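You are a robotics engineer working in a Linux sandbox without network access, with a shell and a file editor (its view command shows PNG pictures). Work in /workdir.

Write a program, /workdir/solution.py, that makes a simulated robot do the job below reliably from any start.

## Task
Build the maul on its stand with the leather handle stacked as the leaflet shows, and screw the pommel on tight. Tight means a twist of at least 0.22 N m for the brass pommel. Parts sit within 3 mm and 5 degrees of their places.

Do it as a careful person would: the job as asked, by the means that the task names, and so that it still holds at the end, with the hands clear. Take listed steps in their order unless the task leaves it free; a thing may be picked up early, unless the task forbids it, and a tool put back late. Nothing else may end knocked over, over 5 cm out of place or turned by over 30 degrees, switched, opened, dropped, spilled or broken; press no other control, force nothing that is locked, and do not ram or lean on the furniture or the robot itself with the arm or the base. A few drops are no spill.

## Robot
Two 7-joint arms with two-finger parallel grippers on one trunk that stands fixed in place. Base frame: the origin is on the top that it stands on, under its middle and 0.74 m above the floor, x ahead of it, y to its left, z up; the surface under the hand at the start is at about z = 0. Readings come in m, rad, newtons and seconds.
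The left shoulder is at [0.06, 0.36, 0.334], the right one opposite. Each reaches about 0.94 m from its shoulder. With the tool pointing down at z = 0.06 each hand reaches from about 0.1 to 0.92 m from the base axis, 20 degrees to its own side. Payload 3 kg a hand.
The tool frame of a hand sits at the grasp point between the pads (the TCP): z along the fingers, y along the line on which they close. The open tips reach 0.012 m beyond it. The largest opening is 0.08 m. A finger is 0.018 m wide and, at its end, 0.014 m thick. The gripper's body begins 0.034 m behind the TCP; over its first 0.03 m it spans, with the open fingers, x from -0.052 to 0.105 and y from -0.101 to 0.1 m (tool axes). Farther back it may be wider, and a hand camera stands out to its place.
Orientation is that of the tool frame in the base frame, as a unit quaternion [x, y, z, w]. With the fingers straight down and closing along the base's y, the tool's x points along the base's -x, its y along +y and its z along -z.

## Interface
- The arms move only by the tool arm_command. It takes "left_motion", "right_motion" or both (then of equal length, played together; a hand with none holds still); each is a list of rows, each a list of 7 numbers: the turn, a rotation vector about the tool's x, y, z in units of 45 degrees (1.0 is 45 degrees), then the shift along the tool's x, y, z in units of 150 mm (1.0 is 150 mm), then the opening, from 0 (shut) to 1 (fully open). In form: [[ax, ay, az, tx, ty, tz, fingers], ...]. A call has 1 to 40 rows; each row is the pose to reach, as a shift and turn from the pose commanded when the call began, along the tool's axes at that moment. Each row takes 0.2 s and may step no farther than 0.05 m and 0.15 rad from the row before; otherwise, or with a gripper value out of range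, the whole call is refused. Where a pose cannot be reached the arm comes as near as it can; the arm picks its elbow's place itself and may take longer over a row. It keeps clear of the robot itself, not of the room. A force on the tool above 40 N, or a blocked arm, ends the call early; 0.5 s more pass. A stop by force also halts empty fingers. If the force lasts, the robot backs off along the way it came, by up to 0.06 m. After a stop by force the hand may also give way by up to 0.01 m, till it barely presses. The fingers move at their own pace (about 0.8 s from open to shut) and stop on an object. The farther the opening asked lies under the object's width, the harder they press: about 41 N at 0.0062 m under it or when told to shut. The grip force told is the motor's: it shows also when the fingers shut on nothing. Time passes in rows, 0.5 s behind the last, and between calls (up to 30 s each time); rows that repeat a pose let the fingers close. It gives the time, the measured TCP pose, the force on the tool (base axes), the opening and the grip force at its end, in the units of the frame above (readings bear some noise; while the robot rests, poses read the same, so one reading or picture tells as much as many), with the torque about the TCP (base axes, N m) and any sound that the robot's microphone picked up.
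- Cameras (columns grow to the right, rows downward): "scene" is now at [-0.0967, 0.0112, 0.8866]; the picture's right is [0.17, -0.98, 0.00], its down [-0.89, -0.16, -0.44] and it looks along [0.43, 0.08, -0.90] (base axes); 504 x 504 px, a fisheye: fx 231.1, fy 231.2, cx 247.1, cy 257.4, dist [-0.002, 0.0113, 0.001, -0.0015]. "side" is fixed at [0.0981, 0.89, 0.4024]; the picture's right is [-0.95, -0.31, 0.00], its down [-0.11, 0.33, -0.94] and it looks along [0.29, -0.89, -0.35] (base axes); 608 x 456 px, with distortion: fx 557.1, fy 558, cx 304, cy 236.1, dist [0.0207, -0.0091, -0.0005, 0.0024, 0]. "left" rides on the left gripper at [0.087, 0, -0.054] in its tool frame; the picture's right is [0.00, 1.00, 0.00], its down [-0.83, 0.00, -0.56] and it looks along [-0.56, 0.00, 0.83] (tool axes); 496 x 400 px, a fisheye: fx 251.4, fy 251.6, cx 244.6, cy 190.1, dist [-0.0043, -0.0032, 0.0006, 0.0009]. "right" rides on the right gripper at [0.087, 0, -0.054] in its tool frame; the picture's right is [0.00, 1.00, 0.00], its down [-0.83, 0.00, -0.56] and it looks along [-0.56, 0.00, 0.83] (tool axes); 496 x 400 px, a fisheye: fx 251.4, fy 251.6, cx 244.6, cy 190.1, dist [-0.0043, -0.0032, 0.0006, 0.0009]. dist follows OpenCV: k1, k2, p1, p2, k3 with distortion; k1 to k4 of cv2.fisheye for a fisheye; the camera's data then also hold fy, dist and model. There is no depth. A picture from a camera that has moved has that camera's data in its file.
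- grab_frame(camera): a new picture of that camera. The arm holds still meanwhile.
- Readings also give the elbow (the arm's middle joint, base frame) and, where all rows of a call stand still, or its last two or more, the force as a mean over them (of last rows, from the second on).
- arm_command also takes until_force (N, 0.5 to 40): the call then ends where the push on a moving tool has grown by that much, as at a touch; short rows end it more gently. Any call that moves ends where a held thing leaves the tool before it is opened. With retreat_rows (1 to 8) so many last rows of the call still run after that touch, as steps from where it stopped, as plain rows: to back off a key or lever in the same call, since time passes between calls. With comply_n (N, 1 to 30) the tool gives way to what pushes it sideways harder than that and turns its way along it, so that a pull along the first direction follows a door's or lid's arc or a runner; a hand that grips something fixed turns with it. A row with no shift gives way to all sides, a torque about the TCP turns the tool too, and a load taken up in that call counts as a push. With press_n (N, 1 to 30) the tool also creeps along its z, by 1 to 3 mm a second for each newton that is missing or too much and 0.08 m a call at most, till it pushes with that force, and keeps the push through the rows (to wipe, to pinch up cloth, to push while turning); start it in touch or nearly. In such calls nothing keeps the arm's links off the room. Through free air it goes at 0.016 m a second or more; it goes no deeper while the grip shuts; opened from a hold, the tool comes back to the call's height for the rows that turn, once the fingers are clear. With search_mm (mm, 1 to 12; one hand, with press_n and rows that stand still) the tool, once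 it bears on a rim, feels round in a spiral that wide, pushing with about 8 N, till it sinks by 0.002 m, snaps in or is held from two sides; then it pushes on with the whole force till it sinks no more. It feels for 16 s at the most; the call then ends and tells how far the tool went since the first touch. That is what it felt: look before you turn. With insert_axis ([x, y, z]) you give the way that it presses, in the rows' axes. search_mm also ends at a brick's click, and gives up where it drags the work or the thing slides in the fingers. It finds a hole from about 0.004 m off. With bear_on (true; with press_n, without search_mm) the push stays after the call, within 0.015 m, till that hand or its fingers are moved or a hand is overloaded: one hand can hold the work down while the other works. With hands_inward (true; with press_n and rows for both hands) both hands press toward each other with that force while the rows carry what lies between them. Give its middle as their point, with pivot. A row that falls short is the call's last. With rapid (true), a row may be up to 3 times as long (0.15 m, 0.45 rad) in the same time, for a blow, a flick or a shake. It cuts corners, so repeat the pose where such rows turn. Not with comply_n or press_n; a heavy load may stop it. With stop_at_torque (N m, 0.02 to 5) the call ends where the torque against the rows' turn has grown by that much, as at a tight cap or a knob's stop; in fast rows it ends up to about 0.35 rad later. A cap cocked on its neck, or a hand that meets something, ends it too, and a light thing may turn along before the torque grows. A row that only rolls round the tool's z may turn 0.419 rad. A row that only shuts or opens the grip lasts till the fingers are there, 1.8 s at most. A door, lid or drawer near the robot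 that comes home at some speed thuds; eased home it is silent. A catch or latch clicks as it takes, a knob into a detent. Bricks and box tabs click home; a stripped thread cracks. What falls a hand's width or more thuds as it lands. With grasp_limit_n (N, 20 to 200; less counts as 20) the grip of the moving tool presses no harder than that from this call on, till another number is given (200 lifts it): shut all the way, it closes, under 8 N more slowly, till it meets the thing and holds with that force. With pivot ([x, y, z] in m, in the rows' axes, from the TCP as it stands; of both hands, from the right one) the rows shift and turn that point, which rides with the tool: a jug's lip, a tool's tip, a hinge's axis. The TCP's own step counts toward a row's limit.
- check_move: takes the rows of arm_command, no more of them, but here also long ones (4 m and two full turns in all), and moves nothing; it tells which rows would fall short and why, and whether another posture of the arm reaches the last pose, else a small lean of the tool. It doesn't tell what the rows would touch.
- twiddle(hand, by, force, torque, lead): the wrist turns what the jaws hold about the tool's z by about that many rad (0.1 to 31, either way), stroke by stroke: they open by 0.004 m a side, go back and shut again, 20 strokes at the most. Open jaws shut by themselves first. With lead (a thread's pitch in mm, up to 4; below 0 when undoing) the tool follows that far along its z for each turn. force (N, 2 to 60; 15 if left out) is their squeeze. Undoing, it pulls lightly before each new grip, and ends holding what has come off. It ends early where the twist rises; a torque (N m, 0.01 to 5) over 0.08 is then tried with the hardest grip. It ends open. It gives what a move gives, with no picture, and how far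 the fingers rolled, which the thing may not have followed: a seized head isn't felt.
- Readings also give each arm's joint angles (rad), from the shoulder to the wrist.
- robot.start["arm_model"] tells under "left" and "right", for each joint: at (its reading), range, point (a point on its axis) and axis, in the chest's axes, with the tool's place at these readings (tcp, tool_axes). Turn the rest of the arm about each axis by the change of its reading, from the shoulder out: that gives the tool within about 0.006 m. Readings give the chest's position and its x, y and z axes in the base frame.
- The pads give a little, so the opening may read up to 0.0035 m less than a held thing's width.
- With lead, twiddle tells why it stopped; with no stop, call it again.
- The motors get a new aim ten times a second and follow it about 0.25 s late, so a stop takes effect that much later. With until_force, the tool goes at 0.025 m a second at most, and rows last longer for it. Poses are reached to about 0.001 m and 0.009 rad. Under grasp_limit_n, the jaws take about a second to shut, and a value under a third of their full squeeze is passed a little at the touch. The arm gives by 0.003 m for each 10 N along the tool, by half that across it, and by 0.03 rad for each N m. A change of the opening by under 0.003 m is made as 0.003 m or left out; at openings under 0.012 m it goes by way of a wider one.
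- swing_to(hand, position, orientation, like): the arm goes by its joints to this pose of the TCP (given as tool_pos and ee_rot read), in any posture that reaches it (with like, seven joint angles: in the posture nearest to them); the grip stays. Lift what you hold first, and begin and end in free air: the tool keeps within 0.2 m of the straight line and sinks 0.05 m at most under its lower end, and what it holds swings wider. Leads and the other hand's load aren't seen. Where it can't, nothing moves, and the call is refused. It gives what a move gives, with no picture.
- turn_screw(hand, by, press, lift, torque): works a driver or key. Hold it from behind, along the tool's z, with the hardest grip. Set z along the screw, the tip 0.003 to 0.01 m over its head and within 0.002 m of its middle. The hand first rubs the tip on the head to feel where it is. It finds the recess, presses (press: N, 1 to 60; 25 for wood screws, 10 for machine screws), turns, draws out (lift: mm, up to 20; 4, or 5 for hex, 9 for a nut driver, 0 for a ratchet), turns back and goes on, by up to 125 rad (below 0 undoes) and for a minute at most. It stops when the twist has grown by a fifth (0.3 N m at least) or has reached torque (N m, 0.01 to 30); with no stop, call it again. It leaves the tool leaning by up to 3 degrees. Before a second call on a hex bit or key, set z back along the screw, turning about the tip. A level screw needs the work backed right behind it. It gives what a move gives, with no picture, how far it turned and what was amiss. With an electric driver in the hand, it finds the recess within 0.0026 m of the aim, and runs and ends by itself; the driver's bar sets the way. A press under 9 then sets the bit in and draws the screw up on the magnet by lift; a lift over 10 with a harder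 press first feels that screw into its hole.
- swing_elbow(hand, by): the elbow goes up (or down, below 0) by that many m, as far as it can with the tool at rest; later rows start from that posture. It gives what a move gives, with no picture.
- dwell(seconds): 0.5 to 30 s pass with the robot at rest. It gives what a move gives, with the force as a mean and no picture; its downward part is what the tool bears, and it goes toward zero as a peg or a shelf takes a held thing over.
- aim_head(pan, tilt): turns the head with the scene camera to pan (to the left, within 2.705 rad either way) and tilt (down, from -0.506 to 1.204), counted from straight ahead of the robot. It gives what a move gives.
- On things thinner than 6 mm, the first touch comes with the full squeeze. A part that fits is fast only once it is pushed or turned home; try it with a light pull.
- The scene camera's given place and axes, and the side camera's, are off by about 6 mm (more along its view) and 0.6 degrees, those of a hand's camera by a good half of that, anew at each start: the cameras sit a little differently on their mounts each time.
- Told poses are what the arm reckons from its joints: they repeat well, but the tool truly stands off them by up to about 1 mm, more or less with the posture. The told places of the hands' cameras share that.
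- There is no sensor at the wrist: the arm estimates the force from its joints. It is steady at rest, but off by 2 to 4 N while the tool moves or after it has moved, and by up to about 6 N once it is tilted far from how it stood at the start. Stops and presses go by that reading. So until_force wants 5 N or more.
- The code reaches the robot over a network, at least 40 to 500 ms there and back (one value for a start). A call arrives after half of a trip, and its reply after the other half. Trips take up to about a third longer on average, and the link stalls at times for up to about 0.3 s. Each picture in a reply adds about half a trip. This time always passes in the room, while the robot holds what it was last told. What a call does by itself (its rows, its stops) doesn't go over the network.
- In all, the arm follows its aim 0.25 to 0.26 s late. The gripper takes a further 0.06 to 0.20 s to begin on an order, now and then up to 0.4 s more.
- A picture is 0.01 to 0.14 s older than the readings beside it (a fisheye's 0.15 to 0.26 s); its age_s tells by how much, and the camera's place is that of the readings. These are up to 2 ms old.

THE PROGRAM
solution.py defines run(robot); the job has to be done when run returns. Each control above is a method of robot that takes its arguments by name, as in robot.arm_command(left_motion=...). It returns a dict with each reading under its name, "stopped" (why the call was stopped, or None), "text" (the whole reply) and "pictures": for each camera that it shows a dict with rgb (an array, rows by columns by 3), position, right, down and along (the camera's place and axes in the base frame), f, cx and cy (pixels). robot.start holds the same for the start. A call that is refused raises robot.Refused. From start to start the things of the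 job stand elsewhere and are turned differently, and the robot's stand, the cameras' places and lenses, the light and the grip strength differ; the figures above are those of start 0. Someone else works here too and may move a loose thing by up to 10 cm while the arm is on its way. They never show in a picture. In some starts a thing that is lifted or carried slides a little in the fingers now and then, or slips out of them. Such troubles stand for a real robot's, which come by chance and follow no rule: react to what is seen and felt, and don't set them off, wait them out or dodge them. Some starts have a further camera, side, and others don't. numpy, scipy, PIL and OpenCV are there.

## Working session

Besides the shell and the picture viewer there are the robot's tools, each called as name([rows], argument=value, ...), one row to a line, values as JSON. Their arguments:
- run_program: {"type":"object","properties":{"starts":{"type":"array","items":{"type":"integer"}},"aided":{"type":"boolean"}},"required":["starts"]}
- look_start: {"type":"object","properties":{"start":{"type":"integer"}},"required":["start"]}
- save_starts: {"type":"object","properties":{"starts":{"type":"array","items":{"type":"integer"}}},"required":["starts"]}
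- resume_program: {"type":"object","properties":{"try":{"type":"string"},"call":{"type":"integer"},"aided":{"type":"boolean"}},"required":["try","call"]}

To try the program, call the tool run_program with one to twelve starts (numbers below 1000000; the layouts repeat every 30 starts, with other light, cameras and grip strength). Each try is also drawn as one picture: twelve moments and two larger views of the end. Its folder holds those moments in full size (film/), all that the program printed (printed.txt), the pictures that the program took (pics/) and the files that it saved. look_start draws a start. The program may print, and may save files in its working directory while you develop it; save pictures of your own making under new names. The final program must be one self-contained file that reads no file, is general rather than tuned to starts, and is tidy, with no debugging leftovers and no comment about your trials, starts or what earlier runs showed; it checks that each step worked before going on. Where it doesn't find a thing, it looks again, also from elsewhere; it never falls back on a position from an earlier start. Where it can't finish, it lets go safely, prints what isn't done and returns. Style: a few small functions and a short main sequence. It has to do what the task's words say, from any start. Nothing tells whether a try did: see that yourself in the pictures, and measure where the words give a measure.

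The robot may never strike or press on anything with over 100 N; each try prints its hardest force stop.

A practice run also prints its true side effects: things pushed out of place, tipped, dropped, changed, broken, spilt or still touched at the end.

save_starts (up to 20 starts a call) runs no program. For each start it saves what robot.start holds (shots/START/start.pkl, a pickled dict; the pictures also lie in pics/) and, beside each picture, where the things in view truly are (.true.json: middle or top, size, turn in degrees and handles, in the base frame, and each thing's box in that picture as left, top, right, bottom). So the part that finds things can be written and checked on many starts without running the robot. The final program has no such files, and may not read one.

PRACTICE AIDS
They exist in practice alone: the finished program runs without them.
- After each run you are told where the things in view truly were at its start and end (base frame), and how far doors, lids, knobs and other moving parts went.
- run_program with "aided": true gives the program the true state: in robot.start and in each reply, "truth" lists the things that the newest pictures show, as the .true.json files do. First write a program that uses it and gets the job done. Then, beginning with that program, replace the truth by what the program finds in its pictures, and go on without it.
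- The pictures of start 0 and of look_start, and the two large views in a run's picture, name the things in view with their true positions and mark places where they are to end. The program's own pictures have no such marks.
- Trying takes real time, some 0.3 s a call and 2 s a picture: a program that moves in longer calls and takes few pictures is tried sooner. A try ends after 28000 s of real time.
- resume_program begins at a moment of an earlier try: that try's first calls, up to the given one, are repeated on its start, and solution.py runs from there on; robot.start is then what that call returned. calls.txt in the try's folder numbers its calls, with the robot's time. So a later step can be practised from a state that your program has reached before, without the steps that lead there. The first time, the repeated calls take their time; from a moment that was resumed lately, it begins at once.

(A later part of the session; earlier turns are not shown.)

View /workdir/v/m.png

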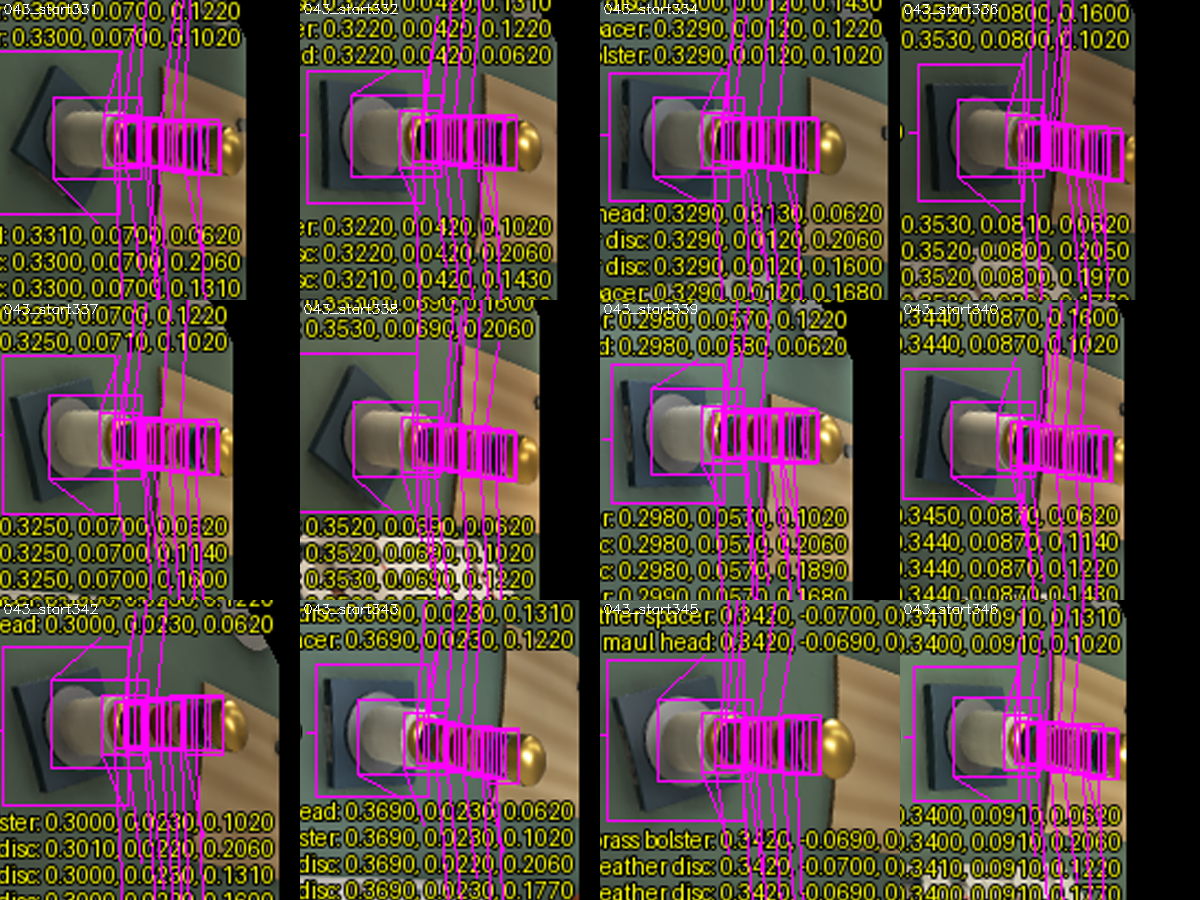

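run_program(starts=[348,350,351,352,355,356,358,359,377,384,387,395])

```text
start 348: the program ran to its end; ended at 673 s after 407 calls; force stops 0; side effects: none; picture: runs/044_start348/film.png
truly, at the start (base frame, m): maul stand middle [0.311, 0.071, 0.013], turned -95.0 degrees; maul rod middle [0.365, 0.435, 0.113], turned -90.0 degrees; maul head middle [0.455, 0.415, 0.041], turned 23.0 degrees; brass bolster middle [0.365, 0.27, 0.015], turned -90.0 degrees; black leather disc middle [0.281, -0.28, 0.015], turned 171.0 degrees; turquoise leather spacer middle [0.26, 0.41, 0.02], turned -90.0 degrees; tan leather disc middle [0.376, -0.201, 0.015], turned -70.0 degrees; natural leather disc middle [0.26, 0.27, 0.015], turned -90.0 degrees; red leather spacer middle [0.26, -0.13, 0.02], turned -90.0 degrees; tan leather disc middle [0.215, 0.518, 0.013], turned -72.0 degrees; red leather spacer middle [0.33, -0.34, 0.02], turned -90.0 degrees; natural leather disc middle [0.411, -0.347, 0.015], turned -74.0 degrees; tan leather disc middle [0.214, -0.325, 0.013], turned 84.0 degrees; turquoise leather spacer middle [0.33, -0.27, 0.02], turned -90.0 degrees; black leather disc middle [0.329, 0.512, 0.015], turned 47.0 degrees; steel washer middle [0.26, -0.2, 0.019], turned -90.0 degrees
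truly, at the end (base frame, m): maul stand middle [0.311, 0.071, 0.013], turned -95.0 degrees; maul rod middle [0.311, 0.071, 0.122], turned -92.0 degrees; maul head middle [0.311, 0.071, 0.062], turned -10.0 degrees; brass bolster middle [0.311, 0.072, 0.102], turned -168.0 degrees; black leather disc middle [0.311, 0.072, 0.114], turned 140.0 degrees; turquoise leather spacer middle [0.311, 0.072, 0.122], turned -92.0 degrees; tan leather disc middle [0.31, 0.072, 0.131], turned -72.0 degrees; natural leather disc middle [0.31, 0.071, 0.143], turned -123.0 degrees; red leather spacer middle [0.311, 0.071, 0.168], turned -138.0 degrees; tan leather disc middle [0.311, 0.071, 0.16], turned -101.0 degrees; red leather spacer middle [0.31, 0.071, 0.151], turned -63.0 degrees; natural leather disc middle [0.311, 0.072, 0.177], turned -65.0 degrees; tan leather disc middle [0.311, 0.071, 0.189], turned 36.0 degrees; turquoise leather spacer middle [0.31, 0.071, 0.197], turned -61.0 degrees; black leather disc middle [0.31, 0.071, 0.206], turned -1.0 degrees; steel washer middle [0.311, 0.071, 0.213], turned -123.0 degrees
The maul is built and its pommel is tight.

start 350: the program ran to its end; ended at 853 s after 509 calls; force stops 1, the hardest at 40 N; side effects: none; picture: runs/044_start350/film.png
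truly, at the start (base frame, m): maul stand middle [0.306, 0.077, 0.013], turned -79.0 degrees; maul rod middle [0.356, 0.382, 0.113], turned 166.0 degrees; maul head middle [0.377, 0.527, 0.044], turned 1.0 degrees; brass bolster middle [0.442, 0.389, 0.012], turned -128.0 degrees; black leather disc middle [0.167, -0.152, 0.006], turned 84.0 degrees; turquoise leather spacer middle [0.256, 0.446, 0.02], turned -93.0 degrees; tan leather disc middle [0.274, -0.37, 0.015], turned -120.0 degrees; natural leather disc middle [0.443, 0.48, 0.013], turned -179.0 degrees; red leather spacer middle [0.26, -0.13, 0.02], turned -90.0 degrees; tan leather disc middle [0.409, 0.289, 0.015], turned 159.0 degrees; red leather spacer middle [0.33, -0.34, 0.02], turned -90.0 degrees; natural leather disc middle [0.382, -0.308, 0.015], turned -78.0 degrees; tan leather disc middle [0.113, -0.234, 0.006], turned 65.0 degrees; turquoise leather spacer middle [0.33, -0.27, 0.02], turned -90.0 degrees; black leather disc middle [0.265, 0.504, 0.015], turned 141.0 degrees; steel washer middle [0.26, -0.2, 0.019], turned -90.0 degrees
truly, at the end (base frame, m): maul stand middle [0.306, 0.077, 0.013], turned -79.0 degrees; maul rod middle [0.325, -0.091, 0.026], turned -10.0 degrees; maul head middle [0.336, -0.033, 0.027], turned 170.0 degrees; brass bolster middle [0.327, -0.08, 0.025], turned 170.0 degrees; black leather disc middle [0.325, -0.092, 0.025], turned -10.0 degrees; turquoise leather spacer middle [0.31, -0.179, 0.025], turned -10.0 degrees; tan leather disc middle [0.322, -0.111, 0.025], turned 170.0 degrees; natural leather disc middle [0.313, -0.158, 0.025], turned -10.0 degrees; red leather spacer middle [0.318, -0.132, 0.026], turned 170.0 degrees; tan leather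 disc middle [0.317, -0.141, 0.025], turned -11.0 degrees; red leather spacer middle [0.315, -0.15, 0.026], turned 169.0 degrees; natural leather disc middle [0.32, -0.123, 0.025], turned 170.0 degrees; tan leather disc middle [0.311, -0.17, 0.025], turned 169.0 degrees; turquoise leather spacer middle [0.324, -0.102, 0.026], turned 170.0 degrees; black leather disc middle [0.308, -0.187, 0.025], turned -11.0 degrees; steel washer middle [0.223, -0.264, 0.011], turned 77.0 degrees
the black disc slipped out of the fingers; trying again
the fingers did not get the pommel; trying again
the pommel is not on the rod; trying again
the pommel is not on the rod; trying again
the pommel is not on the rod
giving up. Not done: tightening the pommel

start 351: the program ran to its end; ended at 626 s after 410 calls; force stops 0; side effects: none; picture: runs/044_start351/film.png
truly, at the start (base frame, m): maul stand middle [0.346, 0.037, 0.013], turned -143.0 degrees; maul rod middle [0.419, 0.48, 0.113], turned 55.0 degrees; maul head middle [0.353, 0.351, 0.044], turned -94.0 degrees; brass bolster middle [0.375, 0.273, 0.015], turned -50.0 degrees; black leather disc middle [0.211, -0.344, 0.012], turned 164.0 degrees; turquoise leather spacer middle [0.253, 0.423, 0.02], turned -94.0 degrees; tan leather disc middle [0.392, -0.392, 0.011], turned 53.0 degrees; natural leather disc middle [0.208, 0.5, 0.011], turned -174.0 degrees; red leather spacer middle [0.26, -0.13, 0.02], turned -90.0 degrees; tan leather disc middle [0.337, 0.472, 0.015], turned 58.0 degrees; red leather spacer middle [0.33, -0.34, 0.02], turned -90.0 degrees; natural leather disc middle [0.411, -0.105, 0.015], turned 25.0 degrees; tan leather disc middle [0.127, -0.116, 0.006], turned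 93.0 degrees; turquoise leather spacer middle [0.33, -0.27, 0.02], turned -90.0 degrees; black leather disc middle [0.248, 0.353, 0.015], turned -94.0 degrees; steel washer middle [0.26, -0.2, 0.019], turned -90.0 degrees
truly, at the end (base frame, m): maul stand middle [0.345, 0.037, 0.013], turned -144.0 degrees; maul rod middle [0.345, 0.037, 0.122], turned 39.0 degrees; maul head middle [0.345, 0.036, 0.062], turned -84.0 degrees; brass bolster middle [0.345, 0.037, 0.102], turned -125.0 degrees; black leather disc middle [0.345, 0.036, 0.206], turned 130.0 degrees; turquoise leather spacer middle [0.345, 0.036, 0.122], turned -112.0 degrees; tan leather disc middle [0.345, 0.036, 0.189], turned 18.0 degrees; natural leather disc middle [0.345, 0.036, 0.177], turned 174.0 degrees; red leather spacer middle [0.346, 0.036, 0.151], turned -126.0 degrees; tan leather disc middle [0.345, 0.036, 0.131], turned 8.0 degrees; red leather spacer middle [0.345, 0.036, 0.168], turned -80.0 degrees; natural leather disc middle [0.346, 0.036, 0.143], turned 35.0 degrees; tan leather disc middle [0.345, 0.036, 0.16], turned 57.0 degrees; turquoise leather spacer middle [0.345, 0.036, 0.197], turned -110.0 degrees; black leather disc middle [0.346, 0.036, 0.114], turned -83.0 degrees; steel washer middle [0.345, 0.036, 0.213], turned -80.0 degrees
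The maul is built and its pommel is tight.

start 352: the program ran to its end; ended at 701 s after 408 calls; force stops 0; side effects: none; picture: runs/044_start352/film.png
truly, at the start (base frame, m): maul stand middle [0.336, 0.099, 0.013], turned 91.0 degrees; maul rod middle [0.385, 0.484, 0.113], turned 137.0 degrees; maul head middle [0.435, 0.364, 0.044], turned -123.0 degrees; brass bolster middle [0.4, 0.283, 0.015], turned -14.0 degrees; black leather disc middle [0.133, -0.235, 0.006], turned 132.0 degrees; turquoise leather spacer middle [0.257, 0.423, 0.02], turned -88.0 degrees; tan leather disc middle [0.411, -0.154, 0.015], turned -174.0 degrees; natural leather disc middle [0.261, 0.283, 0.015], turned -88.0 degrees; red leather spacer middle [0.26, -0.13, 0.02], turned -90.0 degrees; tan leather disc middle [0.36, 0.372, 0.015], turned 20.0 degrees; red leather spacer middle [0.33, -0.34, 0.02], turned -90.0 degrees; natural leather disc middle [0.35, -0.093, 0.015], turned -173.0 degrees; tan leather disc middle [0.278, -0.291, 0.015], turned 80.0 degrees; turquoise leather spacer middle [0.33, -0.27, 0.02], turned -90.0 degrees; black leather disc middle [0.259, 0.353, 0.015], turned -88.0 degrees; steel washer middle [0.26, -0.2, 0.019], turned -90.0 degrees
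truly, at the end (base frame, m): maul stand middle [0.336, 0.099, 0.013], turned 91.0 degrees; maul rod middle [0.336, 0.099, 0.122], turned 94.0 degrees; maul head middle [0.337, 0.099, 0.062], turned -153.0 degrees; brass bolster middle [0.336, 0.099, 0.102], turned -25.0 degrees; black leather disc middle [0.336, 0.098, 0.206], turned 45.0 degrees; turquoise leather spacer middle [0.336, 0.099, 0.122], turned -106.0 degrees; tan leather disc middle [0.337, 0.099, 0.131], turned -173.0 degrees; natural leather disc middle [0.336, 0.098, 0.177], turned -117.0 degrees; red leather spacer middle [0.336, 0.099, 0.168], turned -147.0 degrees; tan leather disc middle [0.336, 0.099, 0.16], turned 0.0 degrees; red leather spacer middle [0.336, 0.099, 0.151], turned -68.0 degrees; natural leather disc middle [0.336, 0.099, 0.143], turned 173.0 degrees; tan leather disc middle [0.336, 0.099, 0.189], turned 84.0 degrees; turquoise leather spacer middle [0.336, 0.099, 0.197], turned -117.0 degrees; black leather disc middle [0.336, 0.099, 0.114], turned -103.0 degrees; steel washer middle [0.336, 0.099, 0.213], turned -117.0 degrees
The maul is built and its pommel is tight.

start 355: the program ran to its end; ended at 745 s after 443 calls; force stops 0; side effects: none; picture: runs/044_start355/film.png
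truly, at the start (base frame, m): maul stand middle [0.363, 0.022, 0.013], turned 14.0 degrees; maul rod middle [0.357, 0.311, 0.113], turned 153.0 degrees; maul head middle [0.386, 0.519, 0.041], turned -2.0 degrees; brass bolster middle [0.442, 0.38, 0.014], turned -73.0 degrees; black leather disc middle [0.177, -0.119, 0.006], turned 62.0 degrees; turquoise leather spacer middle [0.258, 0.394, 0.02], turned -90.0 degrees; tan leather disc middle [0.383, -0.185, 0.015], turned -25.0 degrees; natural leather disc middle [0.258, 0.254, 0.015], turned -90.0 degrees; red leather spacer middle [0.26, -0.13, 0.02], turned -90.0 degrees; tan leather disc middle [0.283, 0.498, 0.015], turned -4.0 degrees; red leather spacer middle [0.33, -0.34, 0.02], turned -90.0 degrees; natural leather disc middle [0.438, -0.185, 0.015], turned 84.0 degrees; tan leather disc middle [0.098, -0.228, 0.006], turned 73.0 degrees; turquoise leather spacer middle [0.33, -0.27, 0.02], turned -90.0 degrees; black leather disc middle [0.212, 0.515, 0.011], turned 172.0 degrees; steel washer middle [0.26, -0.2, 0.019], turned -90.0 degrees
truly, at the end (base frame, m): maul stand middle [0.363, 0.022, 0.013], turned 14.0 degrees; maul rod middle [0.363, 0.022, 0.122], turned 137.0 degrees; maul head middle [0.363, 0.023, 0.062], turned -46.0 degrees; brass bolster middle [0.362, 0.022, 0.102], turned -84.0 degrees; black leather disc middle [0.363, 0.023, 0.114], turned 36.0 degrees; turquoise leather spacer middle [0.362, 0.023, 0.122], turned -68.0 degrees; tan leather disc middle [0.362, 0.022, 0.16], turned 25.0 degrees; natural leather disc middle [0.362, 0.022, 0.177], turned -83.0 degrees; red leather spacer middle [0.362, 0.022, 0.151], turned -128.0 degrees; tan leather disc middle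 [0.363, 0.023, 0.131], turned -83.0 degrees; red leather spacer middle [0.362, 0.023, 0.168], turned -53.0 degrees; natural leather disc middle [0.362, 0.022, 0.143], turned 91.0 degrees; tan leather disc middle [0.362, 0.023, 0.189], turned -25.0 degrees; turquoise leather spacer middle [0.362, 0.022, 0.197], turned -98.0 degrees; black leather disc middle [0.362, 0.022, 0.206], turned -171.0 degrees; steel washer middle [0.362, 0.022, 0.213], turned -113.0 degrees
the black disc is not where it was; trying again
The maul is built and its pommel is tight.

start 356: the program ran to its end; ended at 735 s after 422 calls; force stops 0; side effects: none; picture: runs/044_start356/film.png
truly, at the start (base frame, m): maul stand middle [0.33, 0.049, 0.013], turned 113.0 degrees; maul rod middle [0.569, 0.508, 0.014], turned -85.0 degrees; maul head middle [0.226, 0.492, 0.044], turned -71.0 degrees; brass bolster middle [0.364, 0.331, 0.015], turned -127.0 degrees; black leather disc middle [0.146, -0.242, 0.006], turned 142.0 degrees; turquoise leather spacer middle [0.253, 0.422, 0.02], turned -90.0 degrees; tan leather disc middle [0.391, -0.095, 0.015], turned 149.0 degrees; natural leather disc middle [0.363, 0.402, 0.015], turned -77.0 degrees; red leather spacer middle [0.249, -0.143, 0.02], turned -87.0 degrees; tan leather disc middle [0.432, 0.402, 0.015], turned 100.0 degrees; red leather spacer middle [0.331, -0.348, 0.02], turned -87.0 degrees; natural leather disc middle [0.375, -0.227, 0.015], turned 75.0 degrees; tan leather disc middle [0.241, -0.358, 0.015], turned 173.0 degrees; turquoise leather spacer middle [0.327, -0.278, 0.02], turned -87.0 degrees; black leather disc middle [0.252, 0.352, 0.015], turned -90.0 degrees; steel washer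 middle [0.253, -0.213, 0.019], turned -87.0 degrees
truly, at the end (base frame, m): maul stand middle [0.33, 0.049, 0.013], turned 113.0 degrees; maul rod middle [0.33, 0.049, 0.122], turned -4.0 degrees; maul head middle [0.33, 0.049, 0.062], turned -120.0 degrees; brass bolster middle [0.33, 0.049, 0.102], turned -132.0 degrees; black leather disc middle [0.33, 0.049, 0.206], turned 62.0 degrees; turquoise leather spacer middle [0.33, 0.049, 0.122], turned -79.0 degrees; tan leather disc middle [0.33, 0.049, 0.189], turned 175.0 degrees; natural leather disc middle [0.33, 0.049, 0.143], turned -112.0 degrees; red leather spacer middle [0.33, 0.049, 0.168], turned -135.0 degrees; tan leather disc middle [0.33, 0.049, 0.131], turned 68.0 degrees; red leather spacer middle [0.33, 0.049, 0.151], turned -63.0 degrees; natural leather disc middle [0.33, 0.049, 0.177], turned 145.0 degrees; tan leather disc middle [0.33, 0.049, 0.16], turned -179.0 degrees; turquoise leather spacer middle [0.33, 0.049, 0.197], turned -77.0 degrees; black leather disc middle [0.33, 0.049, 0.114], turned -49.0 degrees; steel washer middle [0.33, 0.049, 0.213], turned -104.0 degrees
The maul is built and its pommel is tight.

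start 358: the program ran to its end; ended at 782 s after 447 calls; force stops 0; side effects: none; picture: runs/044_start358/film.png
truly, at the start (base frame, m): maul stand middle [0.345, -0.02, 0.013], turned -73.0 degrees; maul rod middle [0.381, 0.372, 0.113], turned -123.0 degrees; maul head middle [0.381, 0.233, 0.044], turned -2.0 degrees; brass bolster middle [0.365, 0.17, 0.015], turned -90.0 degrees; black leather disc middle [0.209, -0.354, 0.013], turned -102.0 degrees; turquoise leather spacer middle [0.26, 0.31, 0.02], turned -90.0 degrees; tan leather disc middle [0.38, -0.401, 0.015], turned 81.0 degrees; natural leather disc middle [0.454, 0.278, 0.011], turned 88.0 degrees; red leather spacer middle [0.26, -0.227, 0.02], turned -93.0 degrees; tan leather disc middle [0.265, 0.412, 0.015], turned 22.0 degrees; red leather spacer middle [0.321, -0.44, 0.02], turned -93.0 degrees; natural leather disc middle [0.332, -0.193, 0.015], turned 30.0 degrees; tan leather disc middle [0.158, -0.26, 0.006], turned 75.0 degrees; turquoise leather spacer middle [0.324, -0.37, 0.02], turned -93.0 degrees; black leather disc middle [0.26, 0.24, 0.015], turned -90.0 degrees; steel washer middle [0.257, -0.297, 0.019], turned -93.0 degrees
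truly, at the end (base frame, m): maul stand middle [0.345, -0.02, 0.013], turned -73.0 degrees; maul rod middle [0.345, -0.02, 0.122], turned 170.0 degrees; maul head middle [0.345, -0.021, 0.062], turned -71.0 degrees; brass bolster middle [0.344, -0.021, 0.102], turned -114.0 degrees; black leather disc middle [0.345, -0.021, 0.206], turned -144.0 degrees; turquoise leather spacer middle [0.345, -0.021, 0.197], turned -69.0 degrees; tan leather disc middle [0.345, -0.021, 0.131], turned 132.0 degrees; natural leather disc middle [0.345, -0.021, 0.177], turned 93.0 degrees; red leather spacer middle [0.345, -0.021, 0.151], turned -112.0 degrees; tan leather disc middle [0.345, -0.021, 0.16], turned 14.0 degrees; red leather spacer middle [0.345, -0.021, 0.168], turned -42.0 degrees; natural leather disc middle [0.345, -0.021, 0.143], turned 6.0 degrees; tan leather disc middle [0.345, -0.02, 0.189], turned 5.0 degrees; turquoise leather spacer middle [0.345, -0.021, 0.122], turned -85.0 degrees; black leather disc middle [0.344, -0.021, 0.114], turned -43.0 degrees; steel washer middle [0.345, -0.021, 0.213], turned -71.0 degrees
the pommel slipped out of the fingers; trying again
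The maul is built and its pommel is tight.

start 359: the program ran to its end; ended at 729 s after 417 calls; force stops 0; side effects: none; picture: runs/044_start359/film.png
truly, at the start (base frame, m): maul stand middle [0.335, 0.014, 0.013], turned -64.0 degrees; maul rod middle [0.346, 0.516, 0.113], turned 14.0 degrees; maul head middle [0.363, 0.352, 0.044], turned -91.0 degrees; brass bolster middle [0.442, 0.394, 0.013], turned -103.0 degrees; black leather disc middle [0.097, -0.143, 0.006], turned -80.0 degrees; turquoise leather spacer middle [0.259, 0.419, 0.02], turned -91.0 degrees; tan leather disc middle [0.432, -0.305, 0.015], turned 105.0 degrees; natural leather disc middle [0.417, 0.263, 0.015], turned 138.0 degrees; red leather spacer middle [0.26, -0.13, 0.02], turned -90.0 degrees; tan leather disc middle [0.428, 0.325, 0.015], turned -118.0 degrees; red leather spacer middle [0.33, -0.34, 0.02], turned -90.0 degrees; natural leather disc middle [0.383, -0.121, 0.015], turned 122.0 degrees; tan leather disc middle [0.146, -0.209, 0.006], turned 180.0 degrees; turquoise leather spacer middle [0.33, -0.27, 0.02], turned -90.0 degrees; black leather disc middle [0.445, 0.496, 0.013], turned 84.0 degrees; steel washer middle [0.26, -0.2, 0.019], turned -90.0 degrees
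truly, at the end (base frame, m): maul stand middle [0.335, 0.014, 0.013], turned -64.0 degrees; maul rod middle [0.335, 0.014, 0.122], turned -121.0 degrees; maul head middle [0.335, 0.014, 0.062], turned -123.0 degrees; brass bolster middle [0.335, 0.014, 0.102], turned -15.0 degrees; black leather disc middle [0.335, 0.014, 0.206], turned -127.0 degrees; turquoise leather spacer middle [0.335, 0.013, 0.122], turned -105.0 degrees; tan leather disc middle [0.335, 0.014, 0.189], turned 134.0 degrees; natural leather disc middle [0.335, 0.013, 0.143], turned 132.0 degrees; red leather spacer middle [0.335, 0.014, 0.168], turned -106.0 degrees; tan leather disc middle [0.335, 0.013, 0.131], turned 152.0 degrees; red leather spacer middle [0.334, 0.014, 0.151], turned -57.0 degrees; natural leather disc middle [0.335, 0.014, 0.177], turned 164.0 degrees; tan leather disc middle [0.335, 0.014, 0.16], turned 124.0 degrees; turquoise leather spacer middle [0.335, 0.014, 0.197], turned -106.0 degrees; black leather disc middle [0.335, 0.014, 0.114], turned 62.0 degrees; steel washer middle [0.335, 0.014, 0.213], turned -121.0 degrees
The maul is built and its pommel is tight.

start 377: the program ran to its end; ended at 843 s after 481 calls; force stops 0; side effects: none; picture: runs/044_start377/film.png
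truly, at the start (base frame, m): maul stand middle [0.277, 0.024, 0.013], turned -30.0 degrees; maul rod middle [0.273, 0.673, 0.002], turned 91.0 degrees; maul head middle [0.388, 0.39, 0.044], turned -177.0 degrees; brass bolster middle [0.339, 0.255, 0.015], turned 23.0 degrees; black leather disc middle [0.1, -0.135, 0.006], turned 44.0 degrees; turquoise leather spacer middle [0.212, 0.424, 0.02], turned -91.0 degrees; tan leather disc middle [0.388, -0.31, 0.015], turned 71.0 degrees; natural leather disc middle [0.21, 0.284, 0.015], turned -91.0 degrees; red leather spacer middle [0.21, -0.13, 0.02], turned -90.0 degrees; tan leather disc middle [0.26, 0.438, 0.015], turned -11.0 degrees; red leather spacer middle [0.28, -0.34, 0.02], turned -90.0 degrees; natural leather disc middle [0.359, -0.102, 0.015], turned 121.0 degrees; tan leather disc middle [0.207, -0.312, 0.015], turned 98.0 degrees; turquoise leather spacer middle [0.28, -0.27, 0.02], turned -90.0 degrees; black leather disc middle [0.347, 0.503, 0.015], turned -159.0 degrees; steel washer middle [0.21, -0.2, 0.019], turned -90.0 degrees
truly, at the end (base frame, m): maul stand middle [0.277, 0.024, 0.013], turned -30.0 degrees; maul rod middle [0.277, 0.024, 0.122], turned 33.0 degrees; maul head middle [0.276, 0.024, 0.062], turned 141.0 degrees; brass bolster middle [0.276, 0.024, 0.102], turned 12.0 degrees; black leather disc middle [0.276, 0.023, 0.206], turned 33.0 degrees; turquoise leather spacer middle [0.277, 0.023, 0.122], turned -132.0 degrees; tan leather disc middle [0.276, 0.023, 0.189], turned 149.0 degrees; natural leather disc middle [0.276, 0.023, 0.143], turned -58.0 degrees; red leather spacer middle [0.277, 0.023, 0.151], turned -102.0 degrees; tan leather disc middle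 [0.277, 0.024, 0.131], turned -81.0 degrees; red leather spacer middle [0.276, 0.023, 0.168], turned -57.0 degrees; natural leather disc middle [0.276, 0.023, 0.177], turned -176.0 degrees; tan leather disc middle [0.276, 0.023, 0.16], turned 61.0 degrees; turquoise leather spacer middle [0.276, 0.023, 0.197], turned -72.0 degrees; black leather disc middle [0.277, 0.023, 0.114], turned 157.0 degrees; steel washer middle [0.276, 0.023, 0.213], turned -117.0 degrees
The maul is built and its pommel is tight.

start 384: the program ran to its end; ended at 713 s after 447 calls; force stops 0; side effects: none; picture: runs/044_start384/film.png
truly, at the start (base frame, m): maul stand middle [0.356, 0.008, 0.013], turned 160.0 degrees; maul rod middle [0.362, 0.631, 0.0], turned 5.0 degrees; maul head middle [0.367, 0.258, 0.044], turned 117.0 degrees; brass bolster middle [0.453, 0.304, 0.011], turned -123.0 degrees; black leather disc middle [0.206, -0.381, 0.011], turned -64.0 degrees; turquoise leather spacer middle [0.26, 0.36, 0.02], turned -90.0 degrees; tan leather disc middle [0.348, -0.182, 0.015], turned -22.0 degrees; natural leather disc middle [0.26, 0.22, 0.015], turned -90.0 degrees; red leather spacer middle [0.26, -0.18, 0.02], turned -90.0 degrees; tan leather disc middle [0.368, 0.362, 0.015], turned 132.0 degrees; red leather spacer middle [0.33, -0.39, 0.02], turned -90.0 degrees; natural leather disc middle [0.382, -0.32, 0.015], turned 80.0 degrees; tan leather disc middle [0.193, -0.236, 0.006], turned -141.0 degrees; turquoise leather spacer middle [0.33, -0.32, 0.02], turned -90.0 degrees; black leather disc middle [0.438, 0.413, 0.015], turned -166.0 degrees; steel washer middle [0.26, -0.25, 0.019], turned -90.0 degrees
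truly, at the end (base frame, m): maul stand middle [0.356, 0.008, 0.013], turned 160.0 degrees; maul rod middle [0.356, 0.008, 0.122], turned 43.0 degrees; maul head middle [0.356, 0.009, 0.062], turned 100.0 degrees; brass bolster middle [0.356, 0.008, 0.102], turned -170.0 degrees; black leather disc middle [0.356, 0.008, 0.206], turned 40.0 degrees; turquoise leather spacer middle [0.356, 0.008, 0.122], turned -62.0 degrees; tan leather disc middle [0.356, 0.008, 0.131], turned -38.0 degrees; natural leather disc middle [0.356, 0.008, 0.143], turned -77.0 degrees; red leather spacer middle [0.356, 0.008, 0.151], turned -107.0 degrees; tan leather disc middle [0.356, 0.008, 0.16], turned 117.0 degrees; red leather spacer middle [0.356, 0.008, 0.168], turned -46.0 degrees; natural leather disc middle [0.356, 0.008, 0.177], turned 108.0 degrees; tan leather disc middle [0.356, 0.008, 0.189], turned 173.0 degrees; turquoise leather spacer middle [0.356, 0.008, 0.197], turned -77.0 degrees; black leather disc middle [0.356, 0.008, 0.114], turned 102.0 degrees; steel washer middle [0.356, 0.008, 0.213], turned -106.0 degrees
The maul is built and its pommel is tight.

start 387: the program ran to its end; ended at 658 s after 424 calls; force stops 0; side effects: none; picture: runs/044_start387/film.png
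truly, at the start (base frame, m): maul stand middle [0.257, -0.024, 0.013], turned -31.0 degrees; maul rod middle [0.354, 0.391, 0.113], turned -123.0 degrees; maul head middle [0.398, 0.292, 0.041], turned 64.0 degrees; brass bolster middle [0.315, 0.198, 0.015], turned -6.0 degrees; black leather disc middle [0.033, -0.206, 0.006], turned 129.0 degrees; turquoise leather spacer middle [0.2, 0.36, 0.02], turned -87.0 degrees; tan leather disc middle [0.334, -0.419, 0.015], turned 2.0 degrees; natural leather disc middle [0.207, 0.22, 0.015], turned -87.0 degrees; red leather spacer middle [0.21, -0.18, 0.02], turned -90.0 degrees; tan leather disc middle [0.346, 0.465, 0.015], turned 37.0 degrees; red leather spacer middle [0.28, -0.39, 0.02], turned -90.0 degrees; natural leather disc middle [0.367, -0.177, 0.015], turned -81.0 degrees; tan leather disc middle [0.121, -0.22, 0.006], turned -29.0 degrees; turquoise leather spacer middle [0.28, -0.32, 0.02], turned -90.0 degrees; black leather disc middle [0.205, 0.444, 0.015], turned 37.0 degrees; steel washer middle [0.21, -0.25, 0.019], turned -90.0 degrees
truly, at the end (base frame, m): maul stand middle [0.256, -0.025, 0.013], turned -32.0 degrees; maul rod middle [0.256, -0.025, 0.122], turned -149.0 degrees; maul head middle [0.256, -0.025, 0.062], turned 19.0 degrees; brass bolster middle [0.256, -0.024, 0.102], turned -4.0 degrees; black leather disc middle [0.256, -0.024, 0.206], turned 106.0 degrees; turquoise leather spacer middle [0.256, -0.024, 0.197], turned -100.0 degrees; tan leather disc middle [0.256, -0.025, 0.131], turned 61.0 degrees; natural leather disc middle [0.256, -0.024, 0.143], turned -74.0 degrees; red leather spacer middle [0.256, -0.024, 0.168], turned -56.0 degrees; tan leather disc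 middle [0.256, -0.024, 0.189], turned -12.0 degrees; red leather spacer middle [0.256, -0.025, 0.151], turned 2.0 degrees; natural leather disc middle [0.256, -0.024, 0.177], turned -92.0 degrees; tan leather disc middle [0.256, -0.024, 0.16], turned -86.0 degrees; turquoise leather spacer middle [0.256, -0.024, 0.122], turned -73.0 degrees; black leather disc middle [0.256, -0.024, 0.114], turned 6.0 degrees; steel washer middle [0.256, -0.024, 0.213], turned -80.0 degrees
The maul is built and its pommel is tight.

start 395: the program ran to its end; ended at 707 s after 409 calls; force stops 0; side effects: none; picture: runs/044_start395/film.png
truly, at the start (base frame, m): maul stand middle [0.354, 0.065, 0.013], turned 130.0 degrees; maul rod middle [0.332, 0.473, 0.113], turned 145.0 degrees; maul head middle [0.458, 0.416, 0.041], turned -52.0 degrees; brass bolster middle [0.364, 0.232, 0.014], turned -141.0 degrees; black leather disc middle [0.156, -0.122, 0.006], turned -71.0 degrees; turquoise leather spacer middle [0.26, 0.415, 0.02], turned -90.0 degrees; tan leather disc middle [0.407, -0.224, 0.015], turned -58.0 degrees; natural leather disc middle [0.377, 0.365, 0.015], turned -101.0 degrees; red leather spacer middle [0.26, -0.13, 0.02], turned -90.0 degrees; tan leather disc middle [0.214, 0.524, 0.012], turned -100.0 degrees; red leather spacer middle [0.33, -0.34, 0.02], turned -90.0 degrees; natural leather disc middle [0.4, -0.147, 0.015], turned 47.0 degrees; tan leather disc middle [0.26, -0.285, 0.015], turned 170.0 degrees; turquoise leather spacer middle [0.33, -0.27, 0.02], turned -90.0 degrees; black leather disc middle [0.216, 0.47, 0.013], turned -164.0 degrees; steel washer middle [0.26, -0.2, 0.019], turned -90.0 degrees
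truly, at the end (base frame, m): maul stand middle [0.354, 0.065, 0.013], turned 129.0 degrees; maul rod middle [0.354, 0.065, 0.122], turned 73.0 degrees; maul head middle [0.353, 0.065, 0.062], turned -53.0 degrees; brass bolster middle [0.353, 0.066, 0.102], turned 134.0 degrees; black leather disc middle [0.353, 0.065, 0.114], turned -119.0 degrees; turquoise leather spacer middle [0.353, 0.065, 0.122], turned -89.0 degrees; tan leather disc middle [0.353, 0.065, 0.16], turned -51.0 degrees; natural leather disc middle [0.353, 0.065, 0.143], turned -134.0 degrees; red leather spacer middle [0.353, 0.065, 0.151], turned -152.0 degrees; tan leather disc middle [0.353, 0.065, 0.131], turned 68.0 degrees; red leather spacer middle [0.353, 0.065, 0.168], turned -62.0 degrees; natural leather disc middle [0.353, 0.065, 0.177], turned 68.0 degrees; tan leather disc middle [0.353, 0.065, 0.189], turned 123.0 degrees; turquoise leather spacer middle [0.353, 0.065, 0.197], turned -107.0 degrees; black leather disc middle [0.353, 0.065, 0.206], turned 129.0 degrees; steel washer middle [0.353, 0.065, 0.213], turned -137.0 degrees
The maul is built and its pommel is tight.
```

```bash
cd /workdir; sed -n 385,450p runs/044_start350/calls.txt | tr '\n' ';'; echo; ls runs/044_start350/pics | grep png | tail -42 | tr '\n' ' '; ls runs/044_start350/film; cat runs/044_start350/printed.txt
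```

```text
385 666.9 s arm_command;386 667.2 s grab_frame;387 669.3 s arm_command;388 671.5 s arm_command;389 672.9 s arm_command;390 674.2 s arm_command;391 676.2 s arm_command;392 678.4 s swing_to;393 680.8 s swing_to;394 682.1 s dwell;395 682.4 s grab_frame;396 684.9 s arm_command;397 686.1 s arm_command;398 688.5 s arm_command;399 689.9 s arm_command;400 691.3 s arm_command;401 691.5 s grab_frame;402 693.2 s swing_to;403 694.4 s dwell;404 695.6 s arm_command;405 695.9 s grab_frame;406 697.2 s arm_command;407 697.4 s grab_frame;408 700.0 s arm_command;409 702.1 s arm_command;410 704.2 s arm_command;411 707.3 s arm_command;412 708.9 s arm_command;413 710.1 s arm_command;414 711.6 s arm_command;415 713.2 s arm_command;416 714.6 s arm_command;417 718.5 s swing_to;418 720.3 s swing_to;419 721.6 s dwell;420 721.8 s grab_frame;421 724.4 s swing_to;422 725.7 s dwell;423 726.0 s grab_frame;424 728.4 s swing_to;425 729.7 s dwell;426 730.0 s grab_frame;427 731.7 s swing_to;428 733.1 s swing_to;429 734.4 s dwell;430 734.7 s grab_frame;431 736.5 s swing_to;432 737.8 s dwell;433 738.1 s grab_frame;434 740.2 s swing_to;435 741.5 s dwell;436 741.8 s grab_frame;437 744.7 s swing_to;438 746.0 s dwell;439 746.2 s grab_frame;440 750.6 s swing_to;441 752.7 s swing_to;442 754.0 s dwell;443 755.4 s arm_command;444 755.7 s grab_frame;445 757.0 s arm_command;446 757.3 s grab_frame;447 758.6 s arm_command;448 760.7 s swing_to;449 763.7 s swing_to;450 764.9 s dwell;
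381_left.png 384_left.png 386_left.png 394_left.png 401_left.png 405_right.png 407_right.png 416_right.png 422_right.png 427_right.png 429_right.png 438_right.png 444_right.png 448_right.png 450_right.png 464_left.png 467_left.png 470_left.png 474_right.png 478_right.png 481_right.png 484_right.png 489_left.png 491_left.png 496_left.png 499_left.png 502_left.png 507_right.png 510_right.png 513_right.png 516_right.png 520_right.png 522_right.png 527_left.png 530_left.png 533_left.png 538_right.png 541_right.png 544_right.png 547_right.png 552_left.png 554_left.png 00_0s.png
01_24s.png
02_67s.png
03_131s.png
04_168s.png
05_211s.png
06_263s.png
07_331s.png
08_409s.png
09_564s.png
10_700s.png
11_853s.png
the black disc slipped out of the fingers; trying again
the fingers did not get the pommel; trying again
the pommel is not on the rod; trying again
the pommel is not on the rod; trying again
the pommel is not on the rod
giving up. Not done: tightening the pommel
```

View /workdir/runs/044_start350/film.png

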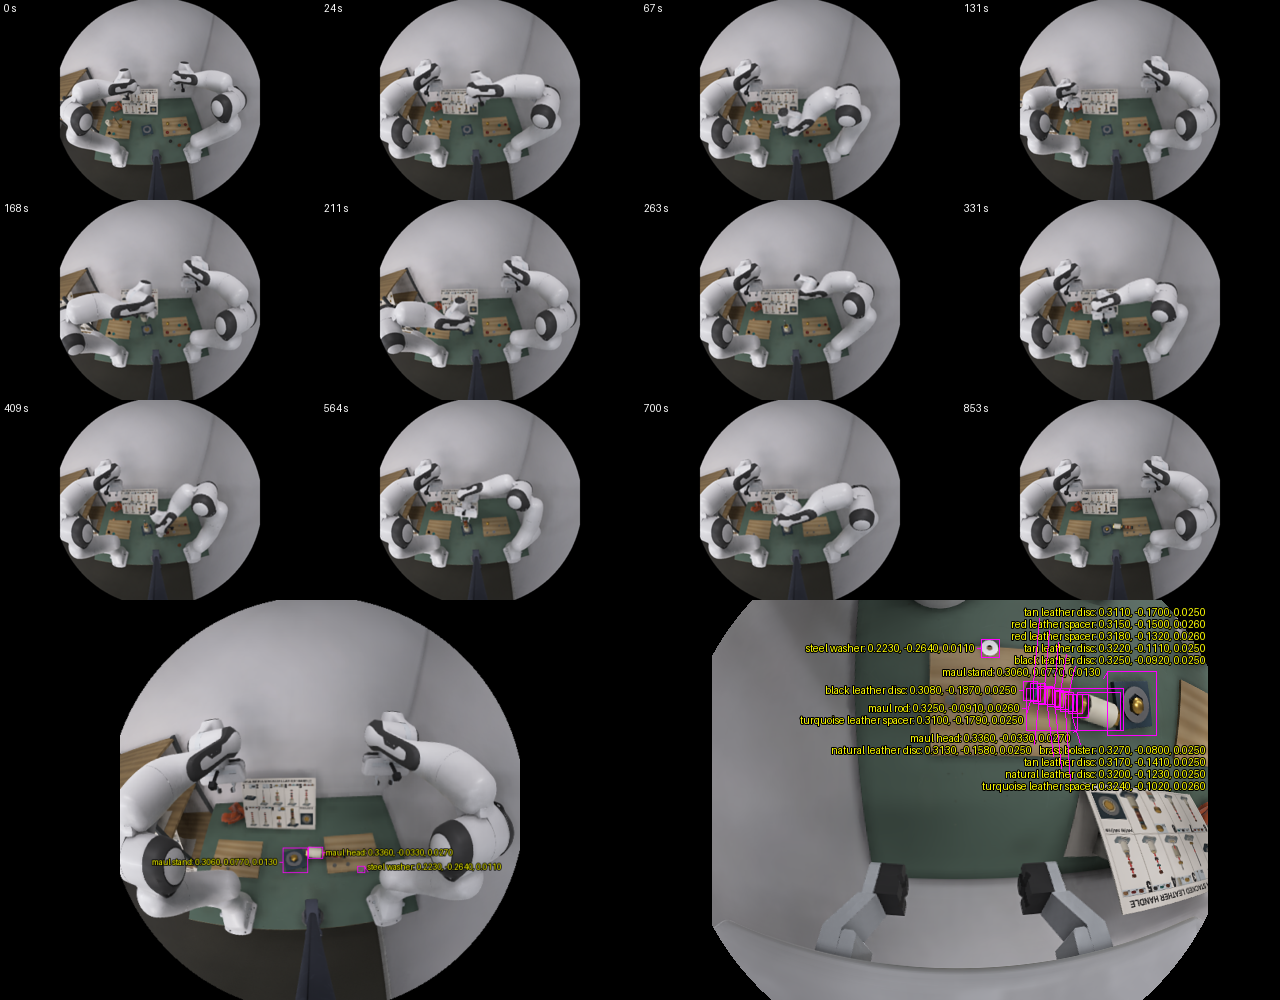

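```bash
cd /workdir && cmp solution.py final_043.py && echo same && ls runs/044_start350 && sed -n 395,420p runs/044_start350/calls.txt | cut -c1-400 && cat runs/044_start350/printed.txt | tail -20
```

```text
same
calls.txt
film
film.png
pics
printed.txt
solution.py
395 682.4 s grab_frame
396 684.9 s arm_command
397 686.1 s arm_command
398 688.5 s arm_command
399 689.9 s arm_command
400 691.3 s arm_command
401 691.5 s grab_frame
402 693.2 s swing_to
403 694.4 s dwell
404 695.6 s arm_command
405 695.9 s grab_frame
406 697.2 s arm_command
407 697.4 s grab_frame
408 700.0 s arm_command
409 702.1 s arm_command
410 704.2 s arm_command
411 707.3 s arm_command
412 708.9 s arm_command
413 710.1 s arm_command
414 711.6 s arm_command
415 713.2 s arm_command
416 714.6 s arm_command
417 718.5 s swing_to
418 720.3 s swing_to
419 721.6 s dwell
420 721.8 s grab_frame
the black disc slipped out of the fingers; trying again
the fingers did not get the pommel; trying again
the pommel is not on the rod; trying again
the pommel is not on the rod; trying again
the pommel is not on the rod
giving up. Not done: tightening the pommel
```

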